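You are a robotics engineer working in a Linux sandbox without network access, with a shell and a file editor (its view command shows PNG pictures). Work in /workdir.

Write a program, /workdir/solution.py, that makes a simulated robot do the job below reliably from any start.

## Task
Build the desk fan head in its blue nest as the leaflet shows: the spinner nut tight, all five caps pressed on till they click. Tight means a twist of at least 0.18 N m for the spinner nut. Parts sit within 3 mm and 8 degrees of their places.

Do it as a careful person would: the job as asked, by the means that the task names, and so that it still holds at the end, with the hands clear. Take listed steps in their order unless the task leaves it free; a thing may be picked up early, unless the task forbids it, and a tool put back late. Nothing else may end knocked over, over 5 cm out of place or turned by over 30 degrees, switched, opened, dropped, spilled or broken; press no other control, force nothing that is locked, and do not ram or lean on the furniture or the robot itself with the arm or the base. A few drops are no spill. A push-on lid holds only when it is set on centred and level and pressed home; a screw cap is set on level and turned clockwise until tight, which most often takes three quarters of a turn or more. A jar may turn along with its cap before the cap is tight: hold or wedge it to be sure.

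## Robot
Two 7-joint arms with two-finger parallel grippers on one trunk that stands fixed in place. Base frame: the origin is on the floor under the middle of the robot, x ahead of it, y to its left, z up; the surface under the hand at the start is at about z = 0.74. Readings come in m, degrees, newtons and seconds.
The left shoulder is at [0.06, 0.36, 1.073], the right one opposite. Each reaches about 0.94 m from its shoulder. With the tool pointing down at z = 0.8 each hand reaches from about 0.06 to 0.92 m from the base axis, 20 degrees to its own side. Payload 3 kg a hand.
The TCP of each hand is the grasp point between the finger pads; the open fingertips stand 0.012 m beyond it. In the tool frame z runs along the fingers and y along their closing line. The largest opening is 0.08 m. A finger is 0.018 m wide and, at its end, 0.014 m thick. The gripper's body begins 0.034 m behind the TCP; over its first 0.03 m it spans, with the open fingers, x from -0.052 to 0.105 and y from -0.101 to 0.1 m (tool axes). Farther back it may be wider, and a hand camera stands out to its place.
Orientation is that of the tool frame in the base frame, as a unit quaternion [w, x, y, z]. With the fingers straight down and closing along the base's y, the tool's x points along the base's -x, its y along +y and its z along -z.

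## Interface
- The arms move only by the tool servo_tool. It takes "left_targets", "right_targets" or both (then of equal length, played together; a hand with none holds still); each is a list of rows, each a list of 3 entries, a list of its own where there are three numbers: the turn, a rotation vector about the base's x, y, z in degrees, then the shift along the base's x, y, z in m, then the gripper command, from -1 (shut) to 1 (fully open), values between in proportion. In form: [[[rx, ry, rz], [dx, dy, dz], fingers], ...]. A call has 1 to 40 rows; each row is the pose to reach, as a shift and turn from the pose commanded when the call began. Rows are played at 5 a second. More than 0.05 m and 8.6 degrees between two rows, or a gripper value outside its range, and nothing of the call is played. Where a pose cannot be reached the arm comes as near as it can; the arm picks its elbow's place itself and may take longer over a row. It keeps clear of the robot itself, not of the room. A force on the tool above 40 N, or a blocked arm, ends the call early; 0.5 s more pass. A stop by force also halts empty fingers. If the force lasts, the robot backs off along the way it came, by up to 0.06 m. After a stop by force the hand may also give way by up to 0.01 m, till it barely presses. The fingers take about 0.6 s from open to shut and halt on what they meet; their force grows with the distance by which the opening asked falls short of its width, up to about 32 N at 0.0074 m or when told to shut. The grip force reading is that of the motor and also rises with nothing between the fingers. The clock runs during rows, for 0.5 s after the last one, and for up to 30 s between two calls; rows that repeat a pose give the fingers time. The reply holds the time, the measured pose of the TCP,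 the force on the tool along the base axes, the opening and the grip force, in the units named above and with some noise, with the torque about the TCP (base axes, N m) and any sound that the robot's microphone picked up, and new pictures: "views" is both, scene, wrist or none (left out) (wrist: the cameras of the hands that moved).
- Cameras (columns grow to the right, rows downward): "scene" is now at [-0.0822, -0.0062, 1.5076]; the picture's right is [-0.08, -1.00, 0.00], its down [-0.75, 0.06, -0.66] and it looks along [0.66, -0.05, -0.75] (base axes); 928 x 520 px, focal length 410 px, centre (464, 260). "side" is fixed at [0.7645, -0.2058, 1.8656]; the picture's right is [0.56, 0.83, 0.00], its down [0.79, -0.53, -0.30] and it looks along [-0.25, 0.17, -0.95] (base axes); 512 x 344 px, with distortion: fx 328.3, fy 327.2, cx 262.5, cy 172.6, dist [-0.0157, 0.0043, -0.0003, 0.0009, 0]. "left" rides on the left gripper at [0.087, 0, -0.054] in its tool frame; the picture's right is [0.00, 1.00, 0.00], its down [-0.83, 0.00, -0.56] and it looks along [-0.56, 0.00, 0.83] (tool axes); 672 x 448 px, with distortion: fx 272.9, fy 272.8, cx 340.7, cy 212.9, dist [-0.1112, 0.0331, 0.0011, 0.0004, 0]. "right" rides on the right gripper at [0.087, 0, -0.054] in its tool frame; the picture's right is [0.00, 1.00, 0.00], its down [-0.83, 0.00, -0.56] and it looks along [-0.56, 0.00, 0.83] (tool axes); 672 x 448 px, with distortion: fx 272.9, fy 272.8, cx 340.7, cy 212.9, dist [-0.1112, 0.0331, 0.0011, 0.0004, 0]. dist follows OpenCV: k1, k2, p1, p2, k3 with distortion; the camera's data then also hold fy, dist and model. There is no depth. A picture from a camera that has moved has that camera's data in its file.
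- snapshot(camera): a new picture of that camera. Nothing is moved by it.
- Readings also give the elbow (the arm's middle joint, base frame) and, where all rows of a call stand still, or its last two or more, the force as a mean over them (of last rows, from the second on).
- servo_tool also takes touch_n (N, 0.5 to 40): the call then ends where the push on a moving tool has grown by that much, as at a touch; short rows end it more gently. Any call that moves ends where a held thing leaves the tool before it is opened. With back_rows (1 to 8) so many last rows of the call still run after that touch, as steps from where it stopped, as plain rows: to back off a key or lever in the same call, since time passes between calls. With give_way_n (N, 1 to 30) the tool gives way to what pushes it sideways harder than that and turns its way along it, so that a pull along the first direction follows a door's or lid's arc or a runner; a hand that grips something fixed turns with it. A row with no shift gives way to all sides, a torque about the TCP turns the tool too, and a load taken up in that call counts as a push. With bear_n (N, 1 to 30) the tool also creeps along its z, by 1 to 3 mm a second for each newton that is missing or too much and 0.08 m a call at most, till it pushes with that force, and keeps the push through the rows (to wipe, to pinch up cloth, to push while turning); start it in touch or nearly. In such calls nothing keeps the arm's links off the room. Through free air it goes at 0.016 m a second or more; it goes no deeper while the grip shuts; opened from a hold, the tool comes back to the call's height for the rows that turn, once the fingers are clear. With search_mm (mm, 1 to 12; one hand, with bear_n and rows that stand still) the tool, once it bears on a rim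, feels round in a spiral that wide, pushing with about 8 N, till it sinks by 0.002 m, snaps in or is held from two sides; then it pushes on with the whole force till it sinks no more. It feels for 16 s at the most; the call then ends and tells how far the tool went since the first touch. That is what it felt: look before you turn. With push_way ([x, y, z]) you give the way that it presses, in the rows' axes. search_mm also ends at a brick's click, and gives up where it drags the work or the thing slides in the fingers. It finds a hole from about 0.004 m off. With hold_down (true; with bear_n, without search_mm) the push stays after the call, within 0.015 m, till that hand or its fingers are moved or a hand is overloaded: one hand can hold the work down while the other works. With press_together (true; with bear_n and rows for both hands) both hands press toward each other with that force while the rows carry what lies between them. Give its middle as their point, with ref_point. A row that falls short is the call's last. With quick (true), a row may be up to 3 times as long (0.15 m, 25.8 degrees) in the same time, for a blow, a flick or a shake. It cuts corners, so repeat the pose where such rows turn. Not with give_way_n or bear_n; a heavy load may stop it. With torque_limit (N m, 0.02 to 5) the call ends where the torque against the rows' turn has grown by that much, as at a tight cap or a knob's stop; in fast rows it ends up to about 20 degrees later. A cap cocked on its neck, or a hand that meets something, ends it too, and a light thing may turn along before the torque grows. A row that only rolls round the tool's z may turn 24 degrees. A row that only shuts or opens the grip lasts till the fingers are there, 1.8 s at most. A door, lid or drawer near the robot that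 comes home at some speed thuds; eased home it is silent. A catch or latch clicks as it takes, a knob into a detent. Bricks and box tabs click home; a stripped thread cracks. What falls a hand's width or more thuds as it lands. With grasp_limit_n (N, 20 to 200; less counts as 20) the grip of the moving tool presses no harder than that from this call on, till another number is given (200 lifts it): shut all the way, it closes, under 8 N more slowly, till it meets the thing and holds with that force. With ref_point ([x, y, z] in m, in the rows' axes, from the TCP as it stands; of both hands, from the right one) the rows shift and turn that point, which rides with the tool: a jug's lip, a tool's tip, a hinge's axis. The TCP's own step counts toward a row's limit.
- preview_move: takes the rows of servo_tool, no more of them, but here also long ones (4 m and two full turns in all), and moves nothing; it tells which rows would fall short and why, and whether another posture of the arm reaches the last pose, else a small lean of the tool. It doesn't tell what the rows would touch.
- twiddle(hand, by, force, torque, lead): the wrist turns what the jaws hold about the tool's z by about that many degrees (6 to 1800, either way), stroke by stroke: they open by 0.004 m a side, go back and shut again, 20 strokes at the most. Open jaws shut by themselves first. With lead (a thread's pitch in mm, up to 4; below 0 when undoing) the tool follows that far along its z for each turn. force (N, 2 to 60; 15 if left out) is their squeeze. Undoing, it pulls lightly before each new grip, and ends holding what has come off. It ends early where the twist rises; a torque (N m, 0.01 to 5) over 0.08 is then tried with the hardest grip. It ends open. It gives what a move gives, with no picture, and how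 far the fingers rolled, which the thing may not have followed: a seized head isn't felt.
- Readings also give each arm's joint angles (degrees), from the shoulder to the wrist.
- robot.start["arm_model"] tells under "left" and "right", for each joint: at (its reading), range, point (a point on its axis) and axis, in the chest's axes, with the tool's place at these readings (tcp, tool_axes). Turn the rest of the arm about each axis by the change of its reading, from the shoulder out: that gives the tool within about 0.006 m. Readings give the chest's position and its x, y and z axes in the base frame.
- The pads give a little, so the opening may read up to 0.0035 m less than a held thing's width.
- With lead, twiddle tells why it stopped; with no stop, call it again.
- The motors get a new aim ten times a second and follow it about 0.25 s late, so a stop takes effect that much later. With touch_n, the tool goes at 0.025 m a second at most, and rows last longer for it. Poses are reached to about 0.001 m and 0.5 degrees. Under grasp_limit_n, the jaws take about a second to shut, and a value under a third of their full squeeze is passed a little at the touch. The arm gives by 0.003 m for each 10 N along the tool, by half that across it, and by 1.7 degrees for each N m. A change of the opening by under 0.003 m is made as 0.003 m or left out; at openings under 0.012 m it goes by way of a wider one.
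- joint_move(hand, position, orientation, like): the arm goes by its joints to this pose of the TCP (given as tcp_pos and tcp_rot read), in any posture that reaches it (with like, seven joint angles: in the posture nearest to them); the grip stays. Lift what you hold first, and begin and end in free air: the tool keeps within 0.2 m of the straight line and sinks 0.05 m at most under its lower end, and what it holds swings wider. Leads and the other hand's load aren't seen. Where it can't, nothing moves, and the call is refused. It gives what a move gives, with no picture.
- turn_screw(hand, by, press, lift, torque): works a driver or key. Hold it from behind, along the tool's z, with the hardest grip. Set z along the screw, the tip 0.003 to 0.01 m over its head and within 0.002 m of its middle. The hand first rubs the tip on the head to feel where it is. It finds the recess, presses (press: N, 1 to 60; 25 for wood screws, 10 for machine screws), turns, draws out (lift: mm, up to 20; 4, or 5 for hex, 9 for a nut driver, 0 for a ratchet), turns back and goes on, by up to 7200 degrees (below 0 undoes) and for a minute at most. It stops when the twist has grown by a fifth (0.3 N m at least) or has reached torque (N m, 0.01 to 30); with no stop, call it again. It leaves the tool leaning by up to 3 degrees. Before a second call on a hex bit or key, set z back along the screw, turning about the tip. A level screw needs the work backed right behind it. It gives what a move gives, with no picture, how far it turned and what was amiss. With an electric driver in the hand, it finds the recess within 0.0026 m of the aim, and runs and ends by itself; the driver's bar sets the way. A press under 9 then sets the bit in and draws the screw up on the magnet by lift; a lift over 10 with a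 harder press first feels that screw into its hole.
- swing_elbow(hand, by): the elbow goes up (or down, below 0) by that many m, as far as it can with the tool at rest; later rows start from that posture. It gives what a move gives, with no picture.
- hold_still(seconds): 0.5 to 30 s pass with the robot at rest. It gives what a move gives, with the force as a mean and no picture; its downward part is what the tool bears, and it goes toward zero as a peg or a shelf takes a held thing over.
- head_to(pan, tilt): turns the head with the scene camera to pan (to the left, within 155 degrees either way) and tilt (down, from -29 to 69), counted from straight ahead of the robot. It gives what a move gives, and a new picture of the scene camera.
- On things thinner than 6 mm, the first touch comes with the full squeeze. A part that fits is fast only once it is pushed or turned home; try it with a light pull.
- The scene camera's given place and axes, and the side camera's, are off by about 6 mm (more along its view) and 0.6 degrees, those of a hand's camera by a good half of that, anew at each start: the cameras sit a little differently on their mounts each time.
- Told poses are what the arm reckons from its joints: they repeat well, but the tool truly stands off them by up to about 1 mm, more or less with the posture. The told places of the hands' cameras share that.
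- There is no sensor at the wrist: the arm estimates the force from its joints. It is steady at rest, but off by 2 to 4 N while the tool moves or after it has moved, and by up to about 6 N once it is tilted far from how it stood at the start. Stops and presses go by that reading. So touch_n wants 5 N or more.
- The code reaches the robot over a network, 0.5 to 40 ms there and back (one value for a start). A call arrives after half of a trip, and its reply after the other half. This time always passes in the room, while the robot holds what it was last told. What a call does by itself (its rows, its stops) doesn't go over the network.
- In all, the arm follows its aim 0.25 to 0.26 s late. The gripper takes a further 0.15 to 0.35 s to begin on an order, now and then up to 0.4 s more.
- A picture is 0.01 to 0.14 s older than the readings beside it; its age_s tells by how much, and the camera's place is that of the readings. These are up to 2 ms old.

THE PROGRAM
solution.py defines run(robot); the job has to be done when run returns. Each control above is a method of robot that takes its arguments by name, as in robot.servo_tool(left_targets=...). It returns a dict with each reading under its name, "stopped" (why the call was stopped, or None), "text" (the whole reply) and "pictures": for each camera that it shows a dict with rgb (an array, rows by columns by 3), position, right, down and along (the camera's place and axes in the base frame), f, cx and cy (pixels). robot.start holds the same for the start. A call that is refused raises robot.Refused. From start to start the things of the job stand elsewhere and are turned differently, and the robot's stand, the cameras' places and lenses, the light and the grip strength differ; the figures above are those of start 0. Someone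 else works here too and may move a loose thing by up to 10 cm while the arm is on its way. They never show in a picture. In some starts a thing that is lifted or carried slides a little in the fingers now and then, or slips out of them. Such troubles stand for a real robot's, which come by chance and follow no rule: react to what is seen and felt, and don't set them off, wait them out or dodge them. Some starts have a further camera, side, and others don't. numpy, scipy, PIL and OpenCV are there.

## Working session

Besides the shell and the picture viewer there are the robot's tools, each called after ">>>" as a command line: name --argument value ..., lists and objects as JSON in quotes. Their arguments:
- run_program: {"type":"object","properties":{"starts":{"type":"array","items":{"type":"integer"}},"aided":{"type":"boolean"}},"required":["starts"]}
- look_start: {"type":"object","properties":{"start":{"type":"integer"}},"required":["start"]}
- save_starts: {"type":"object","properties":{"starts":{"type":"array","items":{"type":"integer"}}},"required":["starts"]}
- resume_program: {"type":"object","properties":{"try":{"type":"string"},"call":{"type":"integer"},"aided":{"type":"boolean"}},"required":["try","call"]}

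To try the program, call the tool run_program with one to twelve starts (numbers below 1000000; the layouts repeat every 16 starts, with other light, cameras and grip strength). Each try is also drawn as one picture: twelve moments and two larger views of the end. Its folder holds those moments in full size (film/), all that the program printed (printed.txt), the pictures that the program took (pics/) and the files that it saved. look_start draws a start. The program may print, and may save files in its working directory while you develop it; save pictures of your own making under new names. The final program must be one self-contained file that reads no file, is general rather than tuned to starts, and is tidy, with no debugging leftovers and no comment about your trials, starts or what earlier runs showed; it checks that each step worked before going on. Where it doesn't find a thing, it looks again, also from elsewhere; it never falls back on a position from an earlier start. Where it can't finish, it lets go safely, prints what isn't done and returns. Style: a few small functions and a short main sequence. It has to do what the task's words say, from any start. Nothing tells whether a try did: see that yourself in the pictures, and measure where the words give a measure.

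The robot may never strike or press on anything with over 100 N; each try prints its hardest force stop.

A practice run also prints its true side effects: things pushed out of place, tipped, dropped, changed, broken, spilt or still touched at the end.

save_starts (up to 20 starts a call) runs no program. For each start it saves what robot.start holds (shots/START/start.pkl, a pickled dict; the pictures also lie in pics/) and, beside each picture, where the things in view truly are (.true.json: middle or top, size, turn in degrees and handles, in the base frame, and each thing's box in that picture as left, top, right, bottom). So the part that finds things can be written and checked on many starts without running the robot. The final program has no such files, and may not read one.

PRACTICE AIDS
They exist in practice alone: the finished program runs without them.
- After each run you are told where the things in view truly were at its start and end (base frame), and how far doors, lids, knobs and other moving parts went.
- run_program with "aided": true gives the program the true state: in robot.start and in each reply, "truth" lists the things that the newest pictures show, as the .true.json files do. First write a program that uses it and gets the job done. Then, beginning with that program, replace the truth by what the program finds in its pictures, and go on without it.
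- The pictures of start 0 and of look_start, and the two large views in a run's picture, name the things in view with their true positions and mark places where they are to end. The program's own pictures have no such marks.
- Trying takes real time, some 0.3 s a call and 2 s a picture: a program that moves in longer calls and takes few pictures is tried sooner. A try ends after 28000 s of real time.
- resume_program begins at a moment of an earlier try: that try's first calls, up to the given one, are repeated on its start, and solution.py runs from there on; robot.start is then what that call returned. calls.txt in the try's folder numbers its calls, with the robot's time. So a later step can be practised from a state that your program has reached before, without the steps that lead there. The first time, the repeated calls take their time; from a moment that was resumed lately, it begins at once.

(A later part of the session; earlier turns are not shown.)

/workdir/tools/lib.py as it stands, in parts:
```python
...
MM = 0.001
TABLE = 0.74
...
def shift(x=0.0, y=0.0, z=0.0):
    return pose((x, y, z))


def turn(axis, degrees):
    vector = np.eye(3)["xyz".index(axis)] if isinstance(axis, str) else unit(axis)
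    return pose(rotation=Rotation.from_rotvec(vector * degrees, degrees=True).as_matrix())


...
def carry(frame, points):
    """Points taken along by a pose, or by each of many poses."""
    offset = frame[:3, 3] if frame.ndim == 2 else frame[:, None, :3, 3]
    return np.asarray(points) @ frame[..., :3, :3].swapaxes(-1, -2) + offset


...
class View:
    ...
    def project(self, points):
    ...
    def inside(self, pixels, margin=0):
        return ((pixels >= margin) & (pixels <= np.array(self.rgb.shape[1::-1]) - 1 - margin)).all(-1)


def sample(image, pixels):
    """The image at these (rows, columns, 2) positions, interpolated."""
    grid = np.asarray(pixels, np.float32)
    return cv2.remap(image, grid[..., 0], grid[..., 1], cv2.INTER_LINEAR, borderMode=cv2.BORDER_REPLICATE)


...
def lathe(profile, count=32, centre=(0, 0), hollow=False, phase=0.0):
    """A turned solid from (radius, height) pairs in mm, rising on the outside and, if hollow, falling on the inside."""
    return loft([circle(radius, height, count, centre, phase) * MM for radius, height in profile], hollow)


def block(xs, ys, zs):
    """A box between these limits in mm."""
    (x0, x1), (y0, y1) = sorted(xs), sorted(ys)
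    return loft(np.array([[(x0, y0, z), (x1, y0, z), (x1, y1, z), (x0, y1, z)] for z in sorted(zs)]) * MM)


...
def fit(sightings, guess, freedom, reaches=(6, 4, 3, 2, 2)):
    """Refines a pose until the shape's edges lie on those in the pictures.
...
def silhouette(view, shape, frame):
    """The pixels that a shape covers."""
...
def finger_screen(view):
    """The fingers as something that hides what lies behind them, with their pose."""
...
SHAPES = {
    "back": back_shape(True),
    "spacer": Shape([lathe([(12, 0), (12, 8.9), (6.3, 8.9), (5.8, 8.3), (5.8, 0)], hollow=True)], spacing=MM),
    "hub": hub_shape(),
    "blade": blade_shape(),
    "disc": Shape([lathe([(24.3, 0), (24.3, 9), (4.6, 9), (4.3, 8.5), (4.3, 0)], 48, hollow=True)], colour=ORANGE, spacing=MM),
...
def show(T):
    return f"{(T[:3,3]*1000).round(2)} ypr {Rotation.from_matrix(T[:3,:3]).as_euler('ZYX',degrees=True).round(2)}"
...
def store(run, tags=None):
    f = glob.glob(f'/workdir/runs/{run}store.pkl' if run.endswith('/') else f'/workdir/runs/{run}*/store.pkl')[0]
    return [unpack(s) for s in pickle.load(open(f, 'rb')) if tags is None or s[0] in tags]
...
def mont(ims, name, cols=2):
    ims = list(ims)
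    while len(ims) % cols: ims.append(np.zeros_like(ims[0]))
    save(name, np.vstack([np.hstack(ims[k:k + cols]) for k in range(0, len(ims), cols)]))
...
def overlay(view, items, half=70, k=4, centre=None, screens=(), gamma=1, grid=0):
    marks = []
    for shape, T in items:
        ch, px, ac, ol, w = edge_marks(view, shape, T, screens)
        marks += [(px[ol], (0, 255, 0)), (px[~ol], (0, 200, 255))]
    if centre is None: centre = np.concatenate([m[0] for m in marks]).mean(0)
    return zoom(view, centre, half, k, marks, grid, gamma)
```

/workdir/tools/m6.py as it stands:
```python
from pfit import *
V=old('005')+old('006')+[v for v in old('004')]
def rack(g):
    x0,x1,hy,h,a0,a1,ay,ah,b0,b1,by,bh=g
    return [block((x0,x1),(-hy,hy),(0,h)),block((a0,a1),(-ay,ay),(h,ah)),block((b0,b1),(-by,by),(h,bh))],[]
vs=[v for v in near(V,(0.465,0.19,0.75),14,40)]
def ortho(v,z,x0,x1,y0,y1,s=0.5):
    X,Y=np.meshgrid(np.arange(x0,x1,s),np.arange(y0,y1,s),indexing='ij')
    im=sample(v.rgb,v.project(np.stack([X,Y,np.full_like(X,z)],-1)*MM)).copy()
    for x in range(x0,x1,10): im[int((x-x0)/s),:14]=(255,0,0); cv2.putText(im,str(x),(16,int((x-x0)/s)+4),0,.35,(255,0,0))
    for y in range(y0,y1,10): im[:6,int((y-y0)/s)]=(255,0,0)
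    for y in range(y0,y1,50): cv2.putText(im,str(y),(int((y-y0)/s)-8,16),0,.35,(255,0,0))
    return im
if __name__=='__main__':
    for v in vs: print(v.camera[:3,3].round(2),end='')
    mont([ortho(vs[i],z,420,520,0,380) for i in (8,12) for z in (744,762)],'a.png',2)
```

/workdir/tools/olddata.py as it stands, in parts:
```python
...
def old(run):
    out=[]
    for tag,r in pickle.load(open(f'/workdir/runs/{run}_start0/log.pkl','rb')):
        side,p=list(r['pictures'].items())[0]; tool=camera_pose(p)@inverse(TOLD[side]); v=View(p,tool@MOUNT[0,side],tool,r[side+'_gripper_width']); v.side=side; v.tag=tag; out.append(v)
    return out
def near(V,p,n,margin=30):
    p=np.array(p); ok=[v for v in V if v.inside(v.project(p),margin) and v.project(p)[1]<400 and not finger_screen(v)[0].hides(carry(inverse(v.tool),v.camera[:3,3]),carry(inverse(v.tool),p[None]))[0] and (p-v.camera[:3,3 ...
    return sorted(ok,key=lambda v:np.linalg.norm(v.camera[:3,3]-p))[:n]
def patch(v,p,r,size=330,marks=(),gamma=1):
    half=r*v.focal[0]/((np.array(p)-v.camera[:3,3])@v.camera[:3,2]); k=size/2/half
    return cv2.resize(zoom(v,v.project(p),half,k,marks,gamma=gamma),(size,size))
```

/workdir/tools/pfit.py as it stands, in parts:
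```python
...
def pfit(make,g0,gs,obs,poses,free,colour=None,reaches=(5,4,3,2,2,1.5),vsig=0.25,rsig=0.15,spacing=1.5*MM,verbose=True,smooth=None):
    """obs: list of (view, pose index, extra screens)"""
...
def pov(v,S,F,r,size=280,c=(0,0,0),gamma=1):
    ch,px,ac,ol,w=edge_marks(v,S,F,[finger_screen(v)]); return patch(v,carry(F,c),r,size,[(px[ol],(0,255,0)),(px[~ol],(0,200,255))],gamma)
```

View /workdir/tmp/a.png

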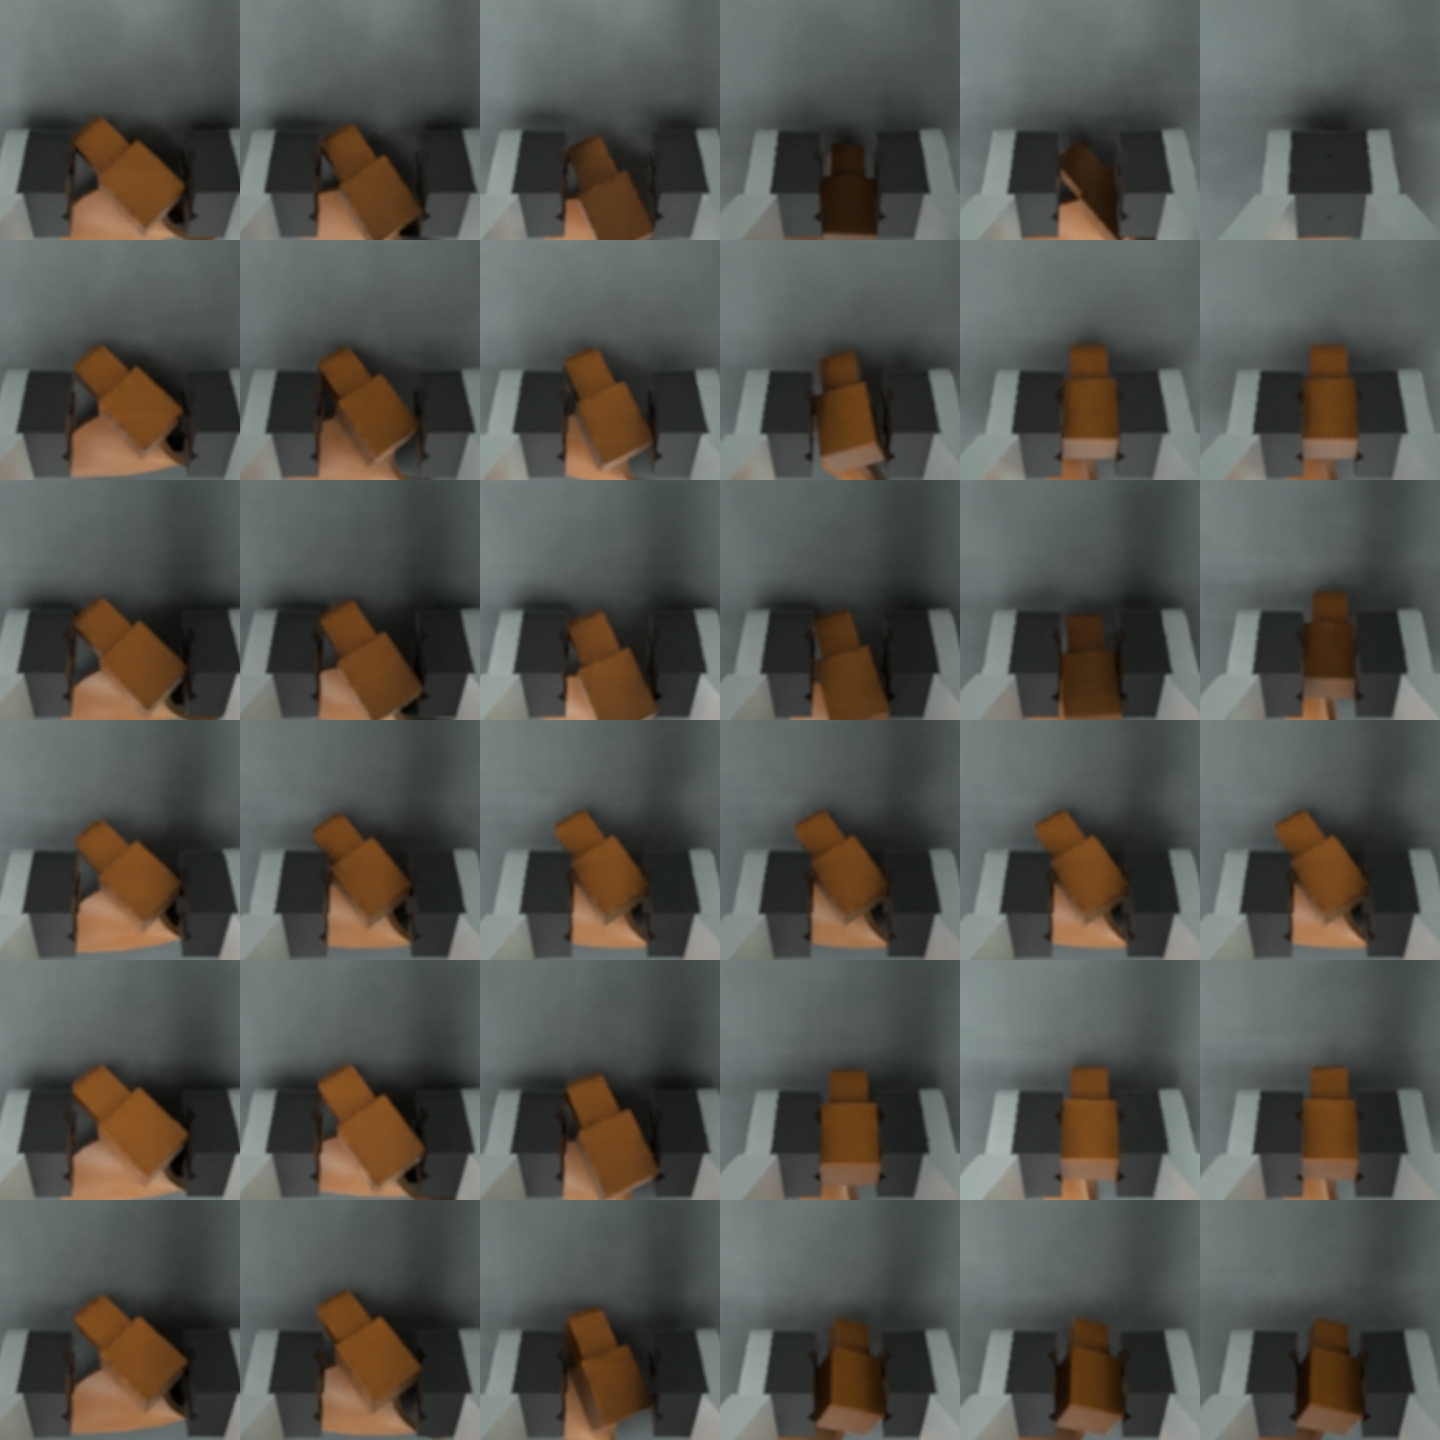

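```bash
cd /workdir/tools && cat > p1.py <<'E'
from lib import *
def views(s): return [e[2] for e in store(f'{"017" if s<8 else "018"}_start{s}/')]
def top_view(vs,height,corner,size,cell):
    X,Y=np.meshgrid(corner[0]+np.arange(size[0])*cell,corner[1]+np.arange(size[1])*cell,indexing='ij')
    P=np.stack([X,Y,np.full_like(X,TABLE+height)],-1); tot=0; W=1e-9
    for v in vs:
        px=v.project(P); free=1-cv2.dilate(silhouette(v,*finger_screen(v)).astype(np.uint8),np.ones((9,9))).astype(np.float32)
        way=v.camera[:3,3]-P; d=np.linalg.norm(way,axis=-1)
        w=(way[...,2]/d)**16*v.inside(px,2)*sample(free,px)
        rgb=sample(v.rgb,px); core=(w>0)&(abs(X-.68)<.25)&(abs(Y+.08)<.55)
        g=np.median(rgb[core],0); print(g.round(),end='')
        tot=tot+rgb/g*128*w[...,None]; W=W+w
    print()
    return tot/W[...,None]
if __name__=='__main__':
    ims=[top_view(views(s),0.004,(0.28,-0.85),(300,520),0.003)[::-1,::-1] for s in range(16)]
    mont(ims,'a.png',4)
E
python3 p1.py | cut -c1-170
```

```text
[185. 192. 199.][170. 177. 184.][167. 175. 184.][166. 173. 180.][156. 169. 175.][146. 157. 160.][147. 161. 166.][147. 160. 165.][151. 166. 173.]
[126. 140. 148.][144. 159. 172.][131. 146. 152.][141. 159. 165.][149. 162. 169.][148. 160. 168.][152. 167. 170.][127. 140. 142.][149. 164. 167.]
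[154. 158. 152.][151. 154. 149.][134. 139. 133.][144. 151. 144.][169. 170. 163.][166. 165. 158.][154. 155. 147.][163. 163. 154.][162. 164. 158.]
[137. 145. 149.][127. 133. 137.][122. 129. 133.][142. 151. 155.][130. 139. 143.][146. 157. 163.][123. 132. 137.][134. 144. 149.][130. 140. 147.]
[145. 158. 152.][140. 154. 151.][144. 159. 157.][135. 147. 143.][133. 148. 149.][139. 154. 154.][130. 144. 143.][129. 143. 144.][135. 151. 153.]
[162. 170. 179.][164. 173. 182.][164. 174. 177.][150. 161. 165.][145. 164. 175.][169. 189. 203.][153. 172. 181.][139. 157. 165.][159. 179. 188.]
[162. 154. 143.][158. 150. 140.][157. 150. 139.][151. 145. 134.][143. 145. 143.][146. 146. 143.][144. 147. 144.][153. 155. 151.][146. 149. 148.]
[158. 160. 149.][159. 161. 152.][170. 172. 163.][156. 158. 148.][150. 152. 146.][164. 165. 157.][167. 168. 161.][160. 161. 154.][163. 166. 160.]
[152. 154. 147.][143. 147. 141.][159. 162. 157.][150. 152. 144.][129. 138. 134.][157. 166. 159.][151. 161. 156.][144. 153. 147.][144. 156. 152.]
[140. 149. 145.][136. 146. 143.][128. 137. 134.][128. 138. 134.][138. 139. 133.][145. 145. 137.][140. 141. 134.][144. 145. 137.][132. 134. 128.]
[136. 146. 145.][149. 161. 161.][139. 151. 150.][137. 148. 147.][157. 168. 167.][160. 170. 167.][149. 160. 157.][149. 159. 157.][151. 163. 163.]
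[102. 108.  99.][115. 122. 113.][109. 115. 107.][ 99. 105.  97.][131. 136. 125.][151. 156. 143.][144. 148. 137.][150. 155. 140.][129. 135. 125.]
[156. 163. 172.][134. 142. 150.][140. 147. 150.][132. 139. 143.][139. 147. 154.][155. 163. 169.][131. 139. 141.][128. 137. 141.][135. 146. 151.]
[137. 140. 134.][128. 130. 124.][119. 122. 116.][139. 143. 137.][151. 150. 140.][162. 162. 153.][139. 140. 131.][151. 152. 142.][144. 146. 138.]
[124. 130. 132.][128. 133. 137.][126. 133. 134.][105. 111. 110.][146. 160. 172.][140. 152. 164.][132. 145. 150.][117. 129. 137.][133. 149. 156.]
[133. 146. 151.][139. 153. 159.][136. 150. 154.][125. 139. 144.][131. 147. 152.][144. 162. 168.][146. 165. 170.][137. 154. 158.][155. 175. 182.]
```

View /workdir/tmp/a.png

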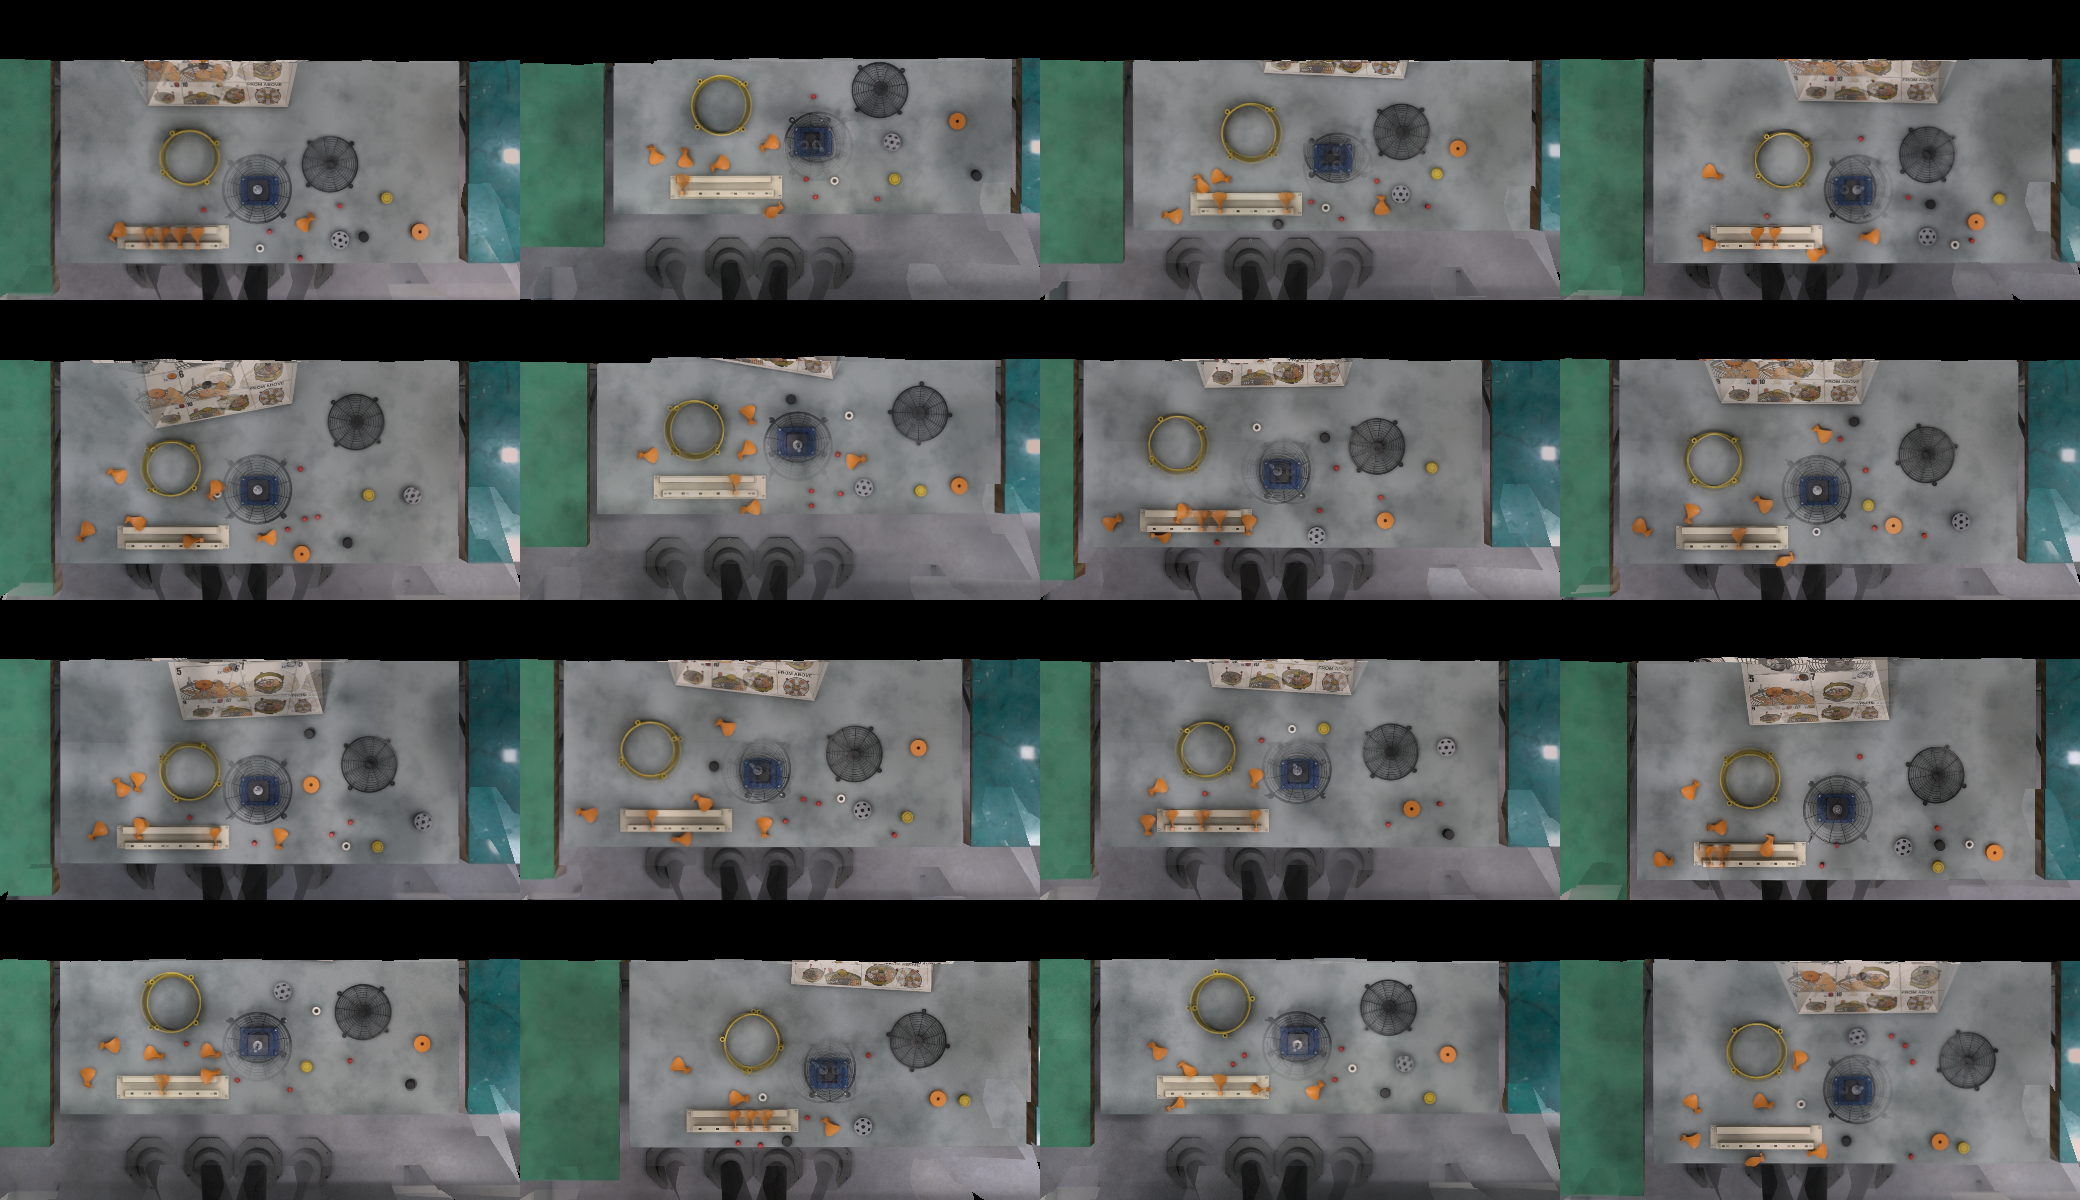

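```bash
cd /workdir/tools && cat pfit.py olddata.py m5.py; python3 -c "
from m6 import *
print(len(vs))
mont([ortho(vs[i],z,420,520,0,380) for i in (8,12) for z in (744,762)],'a.png',2)"
```

```text
from olddata import *
import lib
def all_edges(vertices,faces):
    corners = vertices[faces]; normals = unit(np.cross(corners[:, 1] - corners[:, 0], corners[:, 2] - corners[:, 0]))
    owners = {(face[k - 1], face[k]): i for i, face in enumerate(faces.tolist()) for k in range(3)}
    a, b, f, s = np.array([(a, b, i, owners[b, a]) for (a, b), i in owners.items() if a < b and (b, a) in owners]).T
    return a,b,f,s
class PShape(Shape):
    """marks as fixed blends of the vertices, so that they follow the parameters"""
    def __init__(s,pieces,lines=(),colour=None,spacing=1.5*MM):
        Shape.__init__(s,pieces,lines,colour,spacing); A=[];B=[];n=0
        for v,f in pieces:
            a,b,i,j=all_edges(v,f); c=v[f]; N=unit(np.cross(c[:,1]-c[:,0],c[:,2]-c[:,0])); k=(N[i]*N[j]).sum(1)<1-1e-7; A+=list(a[k]+n); B+=list(b[k]+n); n+=len(v)
        for l in lines: A.append(n); B.append(n+1); n+=2
        V=verts(pieces,lines); A=np.array(A); B=np.array(B); cnt=np.maximum(np.round(np.linalg.norm(V[A]-V[B],axis=1)/spacing),1).astype(int)
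        o=np.repeat(np.arange(len(A)),cnt); s.sh=((np.concatenate([np.arange(c) for c in cnt])+.5)/cnt[o])[:,None]; s.A,s.B=A[o],B[o]
    def at(s,V): return V[s.A]*(1-s.sh)+V[s.B]*s.sh
def verts(pieces,lines=()): return np.concatenate([v for v,f in pieces]+[np.array([a,b]) for a,b,n in lines])
def pfit(make,g0,gs,obs,poses,free,colour=None,reaches=(5,4,3,2,2,1.5),vsig=0.25,rsig=0.15,spacing=1.5*MM,verbose=True,smooth=None):
    """obs: list of (view, pose index, extra screens)"""
    g0=np.array(g0,float); ng=len(g0); npz=len(poses); nv=len(obs); free=np.broadcast_to(np.array(free,float),(npz,6))
    sig=np.maximum(np.r_[np.broadcast_to(gs,ng),(free*np.r_[[MM]*3,[np.pi/180]*3]).ravel(),np.tile([vsig*MM]*3+[np.radians(rsig)]*3,nv)],1e-7); x=np.zeros(len(sig))
    def frame(x,i): j=obs[i][1]; C=obs[i][0].tool; return C@nudge(x[ng+6*npz+6*i:][:6])@inverse(C)@poses[j]@nudge(x[ng+6*j:][:6])
    for reach in reaches:
        S=PShape(*make(g0+x[:ng]),colour=colour,spacing=spacing); V0=verts(*make(g0+x[:ng])); M0=S.at(V0); dM=[(S.at(verts(*make(g0+x[:ng]+e*1e-3)))-M0)/1e-3 for e in np.eye(ng)]
        R=[];J=[];W=[]
        for i,(v,j,scr) in enumerate(obs):
            F=frame(x,i); ch,px,ac,ol,w=edge_marks(v,S,F,[finger_screen(v)]+list(scr))
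            if not len(ch): continue
            off,cl=find_edges(v,px,ac,reach,colour,ol); Ji=np.zeros((len(ch),len(x))); d=lambda P:((v.project(P)-px)*ac).sum(1)
            for k in range(ng): Ji[:,k]=d(carry(F,M0[ch]+dM[k][ch]*1e-3))/1e-3
            for k in list(range(ng+6*j,ng+6*j+6))+list(range(ng+6*npz+6*i,ng+6*npz+6*i+6)):
                y=x.copy(); y[k]+=1e-6; Ji[:,k]=d(carry(frame(y,i),M0[ch]))/1e-6
            R.append(-off);J.append(Ji);W.append(w*cl)
        r=np.concatenate(R);J=np.concatenate(J);W=np.concatenate(W); st=np.zeros(len(x))
        for tol in reach*np.array([1,.5,.3,.3]):
            w=W/(1+((r+J@st)/tol)**2)**2/(.4*reach)**2; H=J.T@(J*w[:,None])+np.diag(sig**-2); b=J.T@(w*r)+x/sig**2
            if smooth is not None: H[:ng,:ng]+=smooth.T@smooth; b[:ng]+=smooth.T@smooth@(g0+x[:ng])
            st=-np.linalg.solve(H,b)
        x+=st
    P=[poses[j]@nudge(x[ng+6*j:][:6]) for j in range(npz)]
    if verbose:
        print('g',(g0+x[:ng]).round(2).tolist(),'med',np.median(abs(r+J@st)[W>.3]).round(2),'viewdev',(x[ng+6*npz:].reshape(-1,6).std(0)*np.r_[[1e3]*3,[57.3]*3]).round(2))
        for p in P[:3]: print('   ',show(p))
    return g0+x[:ng],P,[frame(x,i) for i in range(nv)],Shape(*make(g0+x[:ng]),spacing=spacing)
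def pov(v,S,F,r,size=280,c=(0,0,0),gamma=1):
    ch,px,ac,ol,w=edge_marks(v,S,F,[finger_screen(v)]); return patch(v,carry(F,c),r,size,[(px[ol],(0,255,0)),(px[~ol],(0,200,255))],gamma)
import sys; sys.path.insert(0,'/workdir/tools')
from lib import *
MOUNT=pickle.load(open('/workdir/tmp/mounts2.pkl','rb'))
TOLD={s:Arm(FakeRobot(0),s).told_mount for s in ('left','right')}
def old(run):
    out=[]
    for tag,r in pickle.load(open(f'/workdir/runs/{run}_start0/log.pkl','rb')):
        side,p=list(r['pictures'].items())[0]; tool=camera_pose(p)@inverse(TOLD[side]); v=View(p,tool@MOUNT[0,side],tool,r[side+'_gripper_width']); v.side=side; v.tag=tag; out.append(v)
    return out
def near(V,p,n,margin=30):
    p=np.array(p); ok=[v for v in V if v.inside(v.project(p),margin) and v.project(p)[1]<400 and not finger_screen(v)[0].hides(carry(inverse(v.tool),v.camera[:3,3]),carry(inverse(v.tool),p[None]))[0] and (p-v.camera[:3,3])@v.camera[:3,2]>0.03]
    return sorted(ok,key=lambda v:np.linalg.norm(v.camera[:3,3]-p))[:n]
def patch(v,p,r,size=330,marks=(),gamma=1):
    half=r*v.focal[0]/((np.array(p)-v.camera[:3,3])@v.camera[:3,2]); k=size/2/half
    return cv2.resize(zoom(v,v.project(p),half,k,marks,gamma=gamma),(size,size))
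from pfit import *
V=old('005')+old('006')+[v for v in old('004')]
def lugs(r): return [(r*np.cos(a),r*np.sin(a)) for a in np.radians([45,135,225,315])]
def back(g):
    L,lr,l0,l1,sr,st,cr,c0,c1,hx,h1,r,top=g
    p=[]
    for c in lugs(L): p+=[lathe([(lr,l0),(lr,l1)],16,c),lathe([(sr,l1),(sr,st-.8),(sr-.8,st)],12,c)]
    p+=[lathe([(cr,c0),(cr,c1)],24),lathe([(hx,c1),(hx,h1)],6),lathe([(r,h1),(r,top-.8),(r-.8,top)],12)]
    return p,[]
rim=(Shape([lathe([(85.5,68),(85.5,75),(78,75),(78,68)],48,hollow=True)]),shift(0.6054,-0.0701,0.74))
def pick(p,d,n): return [v for v in near(V,p,n,60) if np.linalg.norm(v.camera[:3,3]-p)<d]
vs=pick((0.6054,-0.0701,0.82),0.26,16)
g,P,F,S=pfit(back,[90.3,7.1,70,74,2.45,115.5,12,57.3,58.3,5.75,78.6,3.85,111],1.5,[(v,0,[rim]) for v in vs],[shift(0.6054,-0.0701,0.74)],(2,2,0.0,0.1,0.1,2),reaches=(4,3,3,2,2,2,1.5,1.5),spacing=1*MM,vsig=0.4)
# radial profiles unwrapped on level z=74
ims=[]
for i in range(0,10,2):
    v=vs[i]; a=np.radians(np.arange(0,360,.25)); r=np.arange(70,95,.125)
    pts=np.stack([np.outer(r,np.cos(a)),np.outer(r,np.sin(a)),np.full((len(r),len(a)),74.0)],-1)*MM
    im=255*(np.clip(sample(v.rgb,v.project(carry(F[i],pts))),0,255)/255)**.6
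    for rr in (80,85): im[int((rr-70)*8),::6]=(255,0,0)
    ims.append(im); print((v.camera[:3,3]-F[i][:3,3]).round(3))
mont(ims,'a.png',1)
10Traceback (most recent call last):
  File "<string>", line 4, in <module>
    mont([ortho(vs[i],z,420,520,0,380) for i in (8,12) for z in (744,762)],'a.png',2)
                ~~^^^
IndexError: list index out of range
```

View /workdir/tmp/a.png

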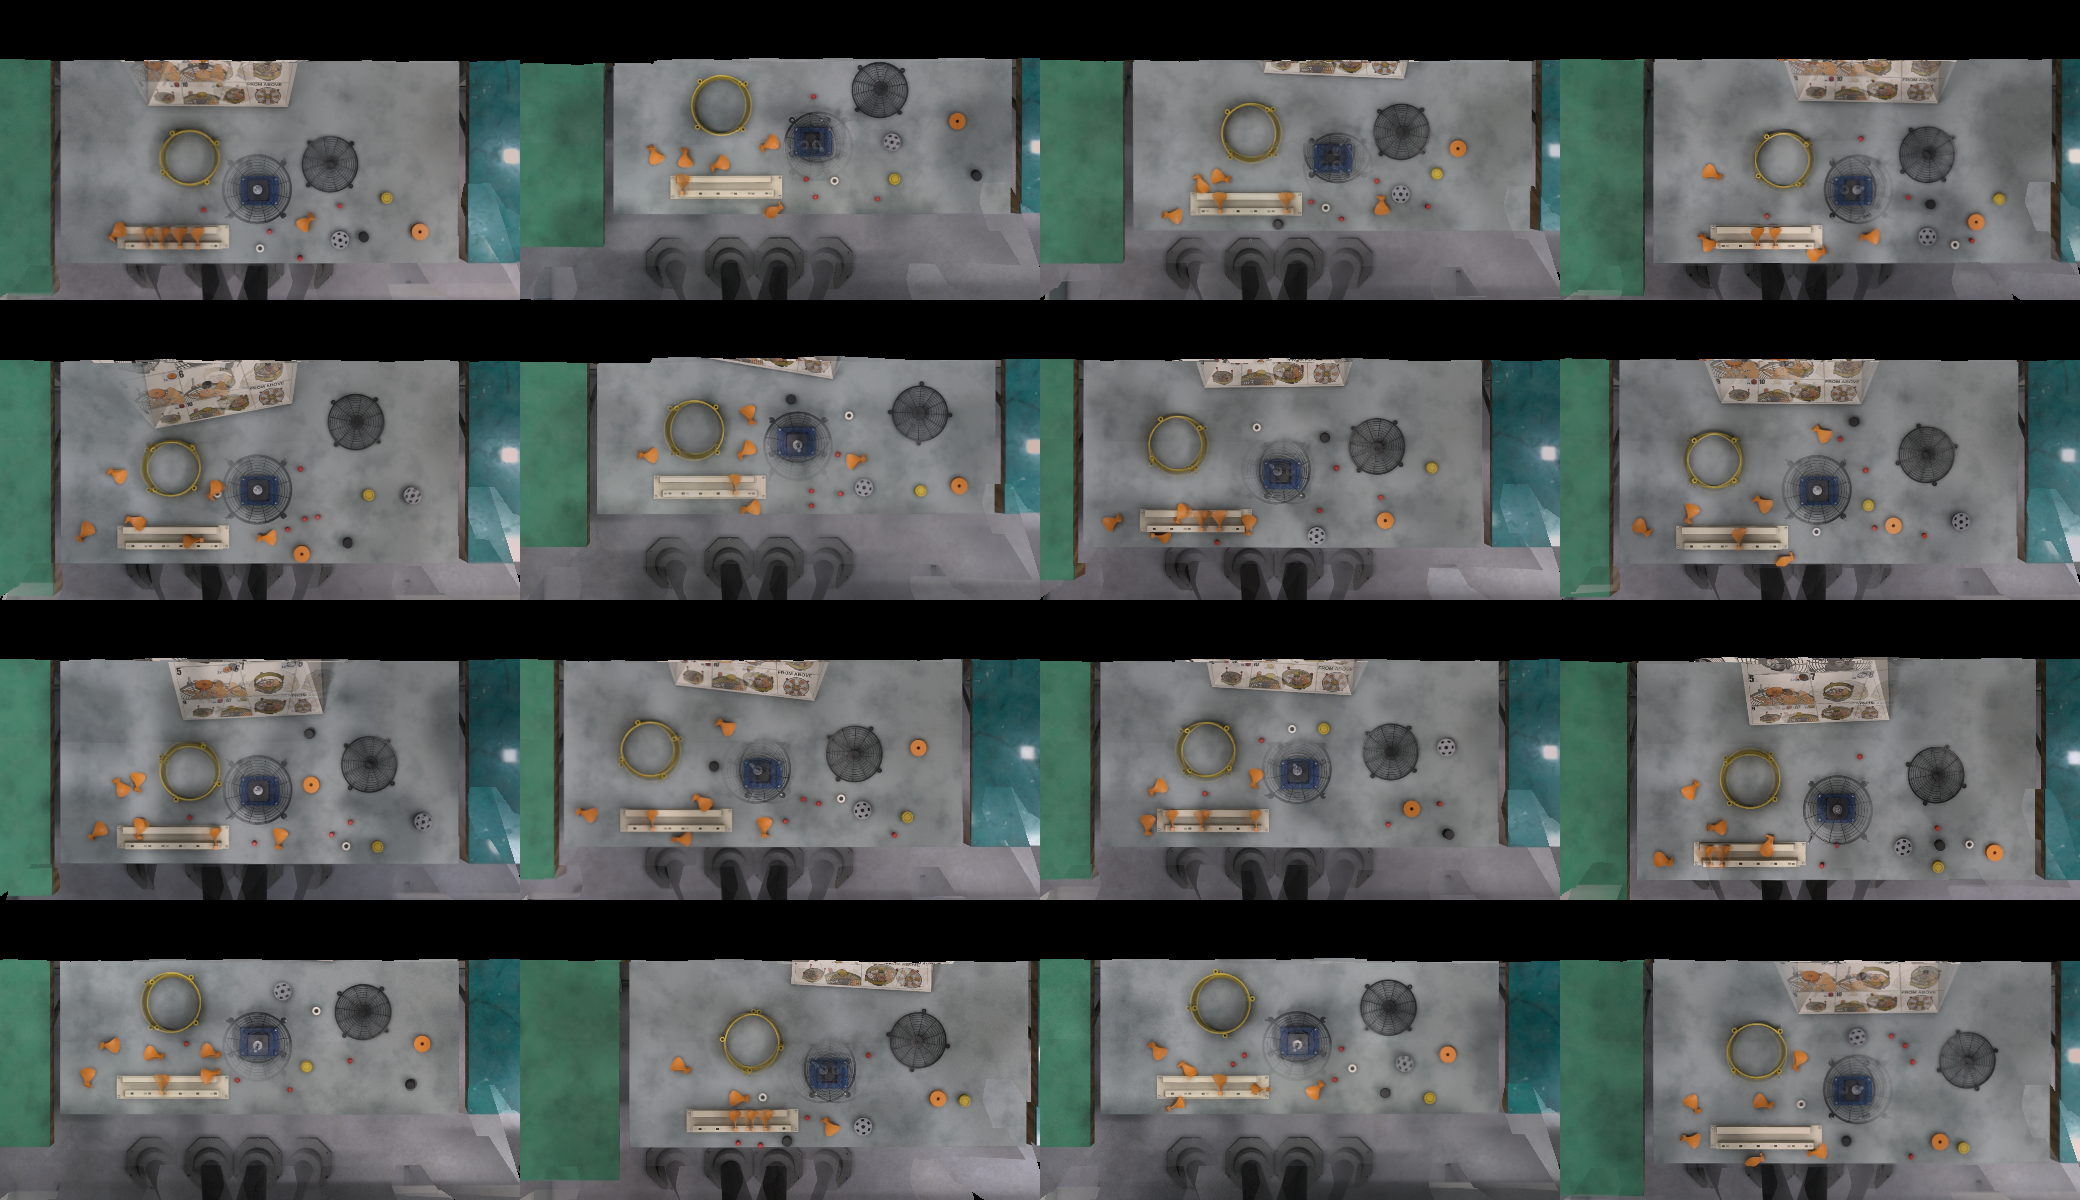

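```bash
cd /workdir/tools && cat > m7.py <<'E'
from pfit import *
from p1 import views
vs=[views(15)[i] for i in (0,1,2,4,5)]
def rack(g):
    hx,hy,h,a0,a1,ay,ah,b0,b1,by,bh=g
    return [block((-hx,hx),(-hy,hy),(0,h)),block((a0,a1),(-ay,ay),(h,ah)),block((b0,b1),(-by,by),(h,bh))],[]
g,P,F,S=pfit(rack,[35,166,4,-28,-10,150,22,12,28,150,14],3,[(v,0,[]) for v in vs],[shift(0.466,0.088,0.74)],(4,4,0,0,0,1),reaches=(6,5,4,3,3,2,2,2),spacing=2*MM)
ims=[overlay(vs[i],[(S,F[i])],(150,45),3.3) for i in (0,1,3)]
N=[s for s in store('014_start0/') if s[1]=='nut']
nv=[v for s in N for v in s[2]]; print([(s[0],len(s[2]),show(s[3])) for s in N])
ims.append(cv2.resize(np.hstack([patch(v,s[3][:3,3]+[0,0,.008],0.024,300,gamma=.5) for s in N for v in s[2]][:4]),ims[0].shape[1::-1]))
mont(ims,'a.png',1)
E
python3 m7.py; grep -h -A12 '"spinner nut"\|"wire front guard"' ../shots/0/pics/000_scene.true.json | tr -d ' \n' | cut -c1-600
```

```text
g [32.23, 167.68, 1.73, -26.31, -7.87, 144.95, 21.31, 15.49, 34.59, 152.04, 12.66] med 0.16 viewdev [0.1  0.07 0.06 0.13 0.05 0.11]
    [464.13  89.59 740.  ] ypr [ 0.04 -0.   -0.  ]
[('locate', 3, '[ 469.24 -381.76  741.45] ypr [-0. -0. -0.]'), ('inhand', 1, '[ 468.13 -381.2   790.87] ypr [ 0.07 -0.58 -0.16]'), ('locate', 3, '[606.14 -69.9  843.05] ypr [-0.1  -2.13 -0.25]')]
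{"time_s":0.0,"things":[{"name":"spacerring","centre":[0.434,-0.072,0.744],"size":[0.024,0.024,0.009],"yaw":-28.0,"tilt":0,"foot_top_z":[0.74,0.749],"box":[469,305,480,317]},{"name":"impellerhub","centre":[0.46,-0.312,0.746],"size":[0.053,0.053,0.012],"yaw":11.0,"tilt":0,"foot_top_z":[0.74,0.752],"box":[566,283,591,305]},{"name":"fanblade","centre":[0.483,0.357,0.752],"size":[0.058,0.038,0.037],"yaw":-51.0,"tilt":78,"foot_top_z":[0.725,0.778],"box":[267,295,292,318]},{"name":"fanblade","centre":[0.471,0.265,0.769],"size":[0.058,0.038,0.037],"yaw":0.0,"tilt":3,"foot_top_z":[0.749,0.789],"box":[
```

View /workdir/tmp/a.png

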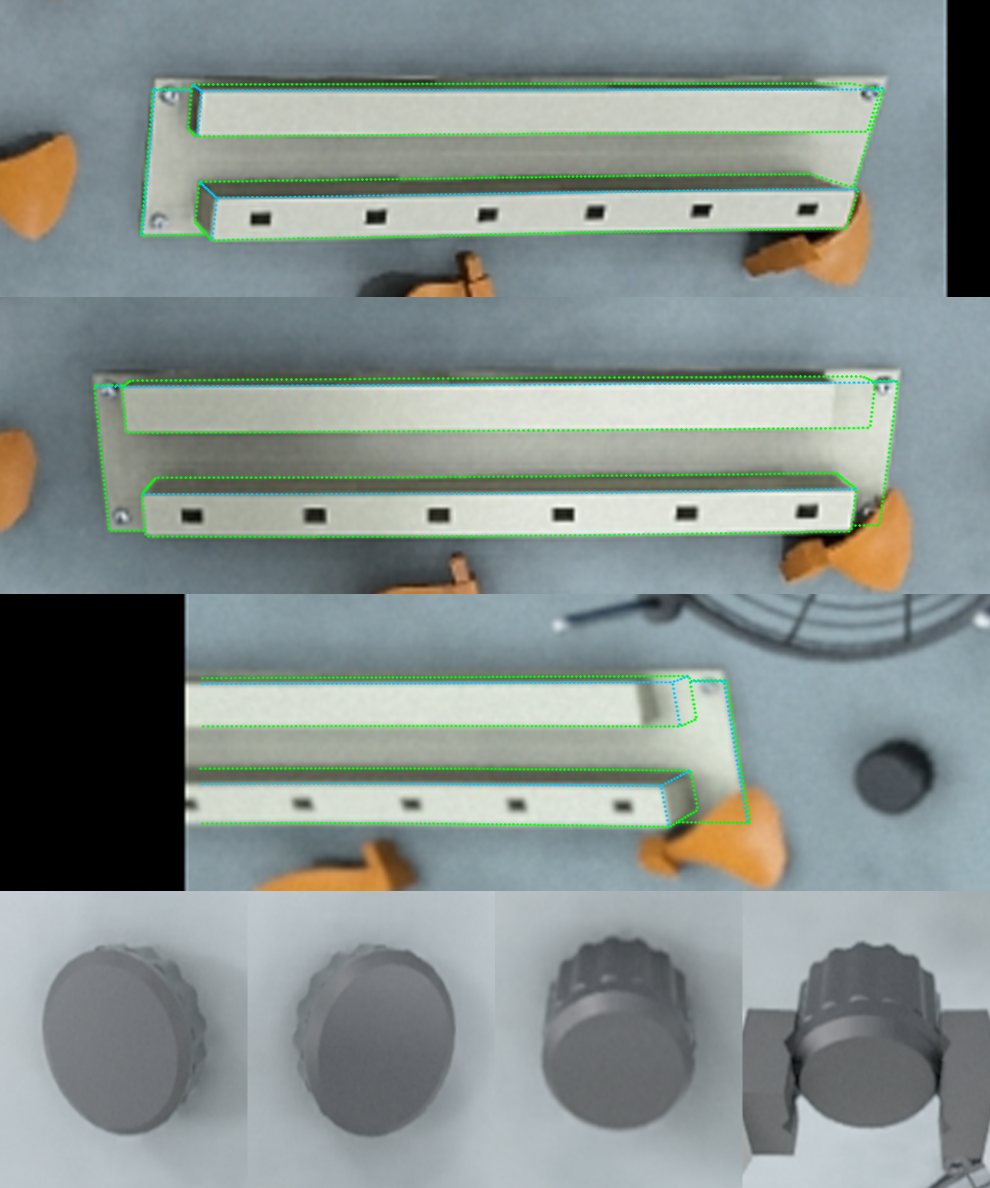

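```bash
cd /workdir/tools && cat > m7.py <<'E'
from pfit import *
from p1 import views
vs=[views(15)[i] for i in (0,1,2,4,5)]
def rack(g):
    hx,hy,h,a0,a1,ay,ah,b0,b1,by0,by1,bh=g
    return [block((-hx,hx),(-hy,hy),(0,h)),block((a0,a1),(-ay,ay),(h,ah)),block((b0,b1),(by0,by1),(h,bh))],[]
g,P,F,S=pfit(rack,[35,167.5,3,-29,-10.4,145,22,13,32,-135,152,13],1.5,[(v,0,[]) for v in vs],[shift(0.4667,0.0896,0.74)],(1,1,0,0,0,1),reaches=(3,2,2,2,1.5),spacing=2*MM)
N=[s for s in store('014_start0/') if s[1]=='nut']
V=old('005')+old('006')+old('004')
vs=N[0][2]+[v for v in near(V,(0.4685,-0.3818,0.748),8) if np.linalg.norm(v.camera[:3,3]-(0.4685,-0.3818,0.748))<.22]
def nut(g):
    r0,h1,r2,top=g
    return [lathe([(r0,0),(r0,h1),(r2,top)])],[]
g,P,F,S=pfit(nut,[14.5,14.5,12.3,17],1.5,[(v,0,[]) for v in vs],[shift(0.4687,-0.3818,0.74)],(1,1,0,0,0,0),reaches=(5,4,3,2,2,2,1.5),spacing=MM)
print(len(vs))
ims=[pov(v,S,f,0.024,280,(0,0,.008),.5) for v,f in list(zip(vs,F))[:4]]
# guard dome: score of dark circles over (r,z)
G=np.array([0.685,-0.282,0.74]); gv=near(V,G,14,100)
P,a=fit([(v,SHAPES['guard'],[finger_screen(v)]) for v in gv],shift(*G)@turn('z',89),(3,3,0,0,0,3)); print(show(P),a)
ang=np.radians(np.arange(0,360,2.)); rr=np.arange(15,90,.25); zz=np.arange(0,36,.25); M=np.zeros((len(zz),len(rr)))
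for i,z in enumerate(zz):
    pts=carry(P,np.stack([np.outer(rr,np.cos(ang)),np.outer(rr,np.sin(ang)),np.full((len(rr),len(ang)),z)],-1)*MM)
    M[i]=sum(sample(v.rgb.mean(2),v.project(pts)).mean(1) for v in gv)
M=cv2.GaussianBlur(M,(0,0),8)-M
from scipy.ndimage import maximum_filter
pk=np.argwhere((M==maximum_filter(M,17))&(M>M.max()*.35)); print(sorted((rr[j],zz[i],int(M[i,j])) for i,j in pk))
mont(ims,'a.png',4)
E
python3 m7.py | sed 's/np.float64//g'
```

```text
g [34.76, 168.05, 0.47, -28.9, -10.45, 145.26, 19.97, 13.12, 32.28, -135.26, 152.27, 11.62] med 0.16 viewdev [0.16 0.2  0.19 0.18 0.07 0.16]
    [466.29  89.71 740.  ] ypr [ 0.07 -0.    0.  ]
g [14.42, 14.94, 12.47, 17.05] med 0.15 viewdev [0.18 0.21 0.14 0.06 0.04 0.06]
    [ 468.99 -381.6   740.  ] ypr [0. 0. 0.]
11
[ 685.3  -281.82  740.  ] ypr [88.64 -0.    0.  ] 0.7565377550925375
[((20.75), (21.0), 122), ((28.0), (20.25), 222), ((35.0), (19.25), 265), ((42.25), (18.5), 287), ((49.25), (17.75), 290), ((56.5), (17.0), 274), ((63.5), (16.0), 261), ((69.5), (12.0), 245), ((75.25), (8.0), 186), ((80.75), (2.5), 188), ((84.0), (2.5), 192)]
```

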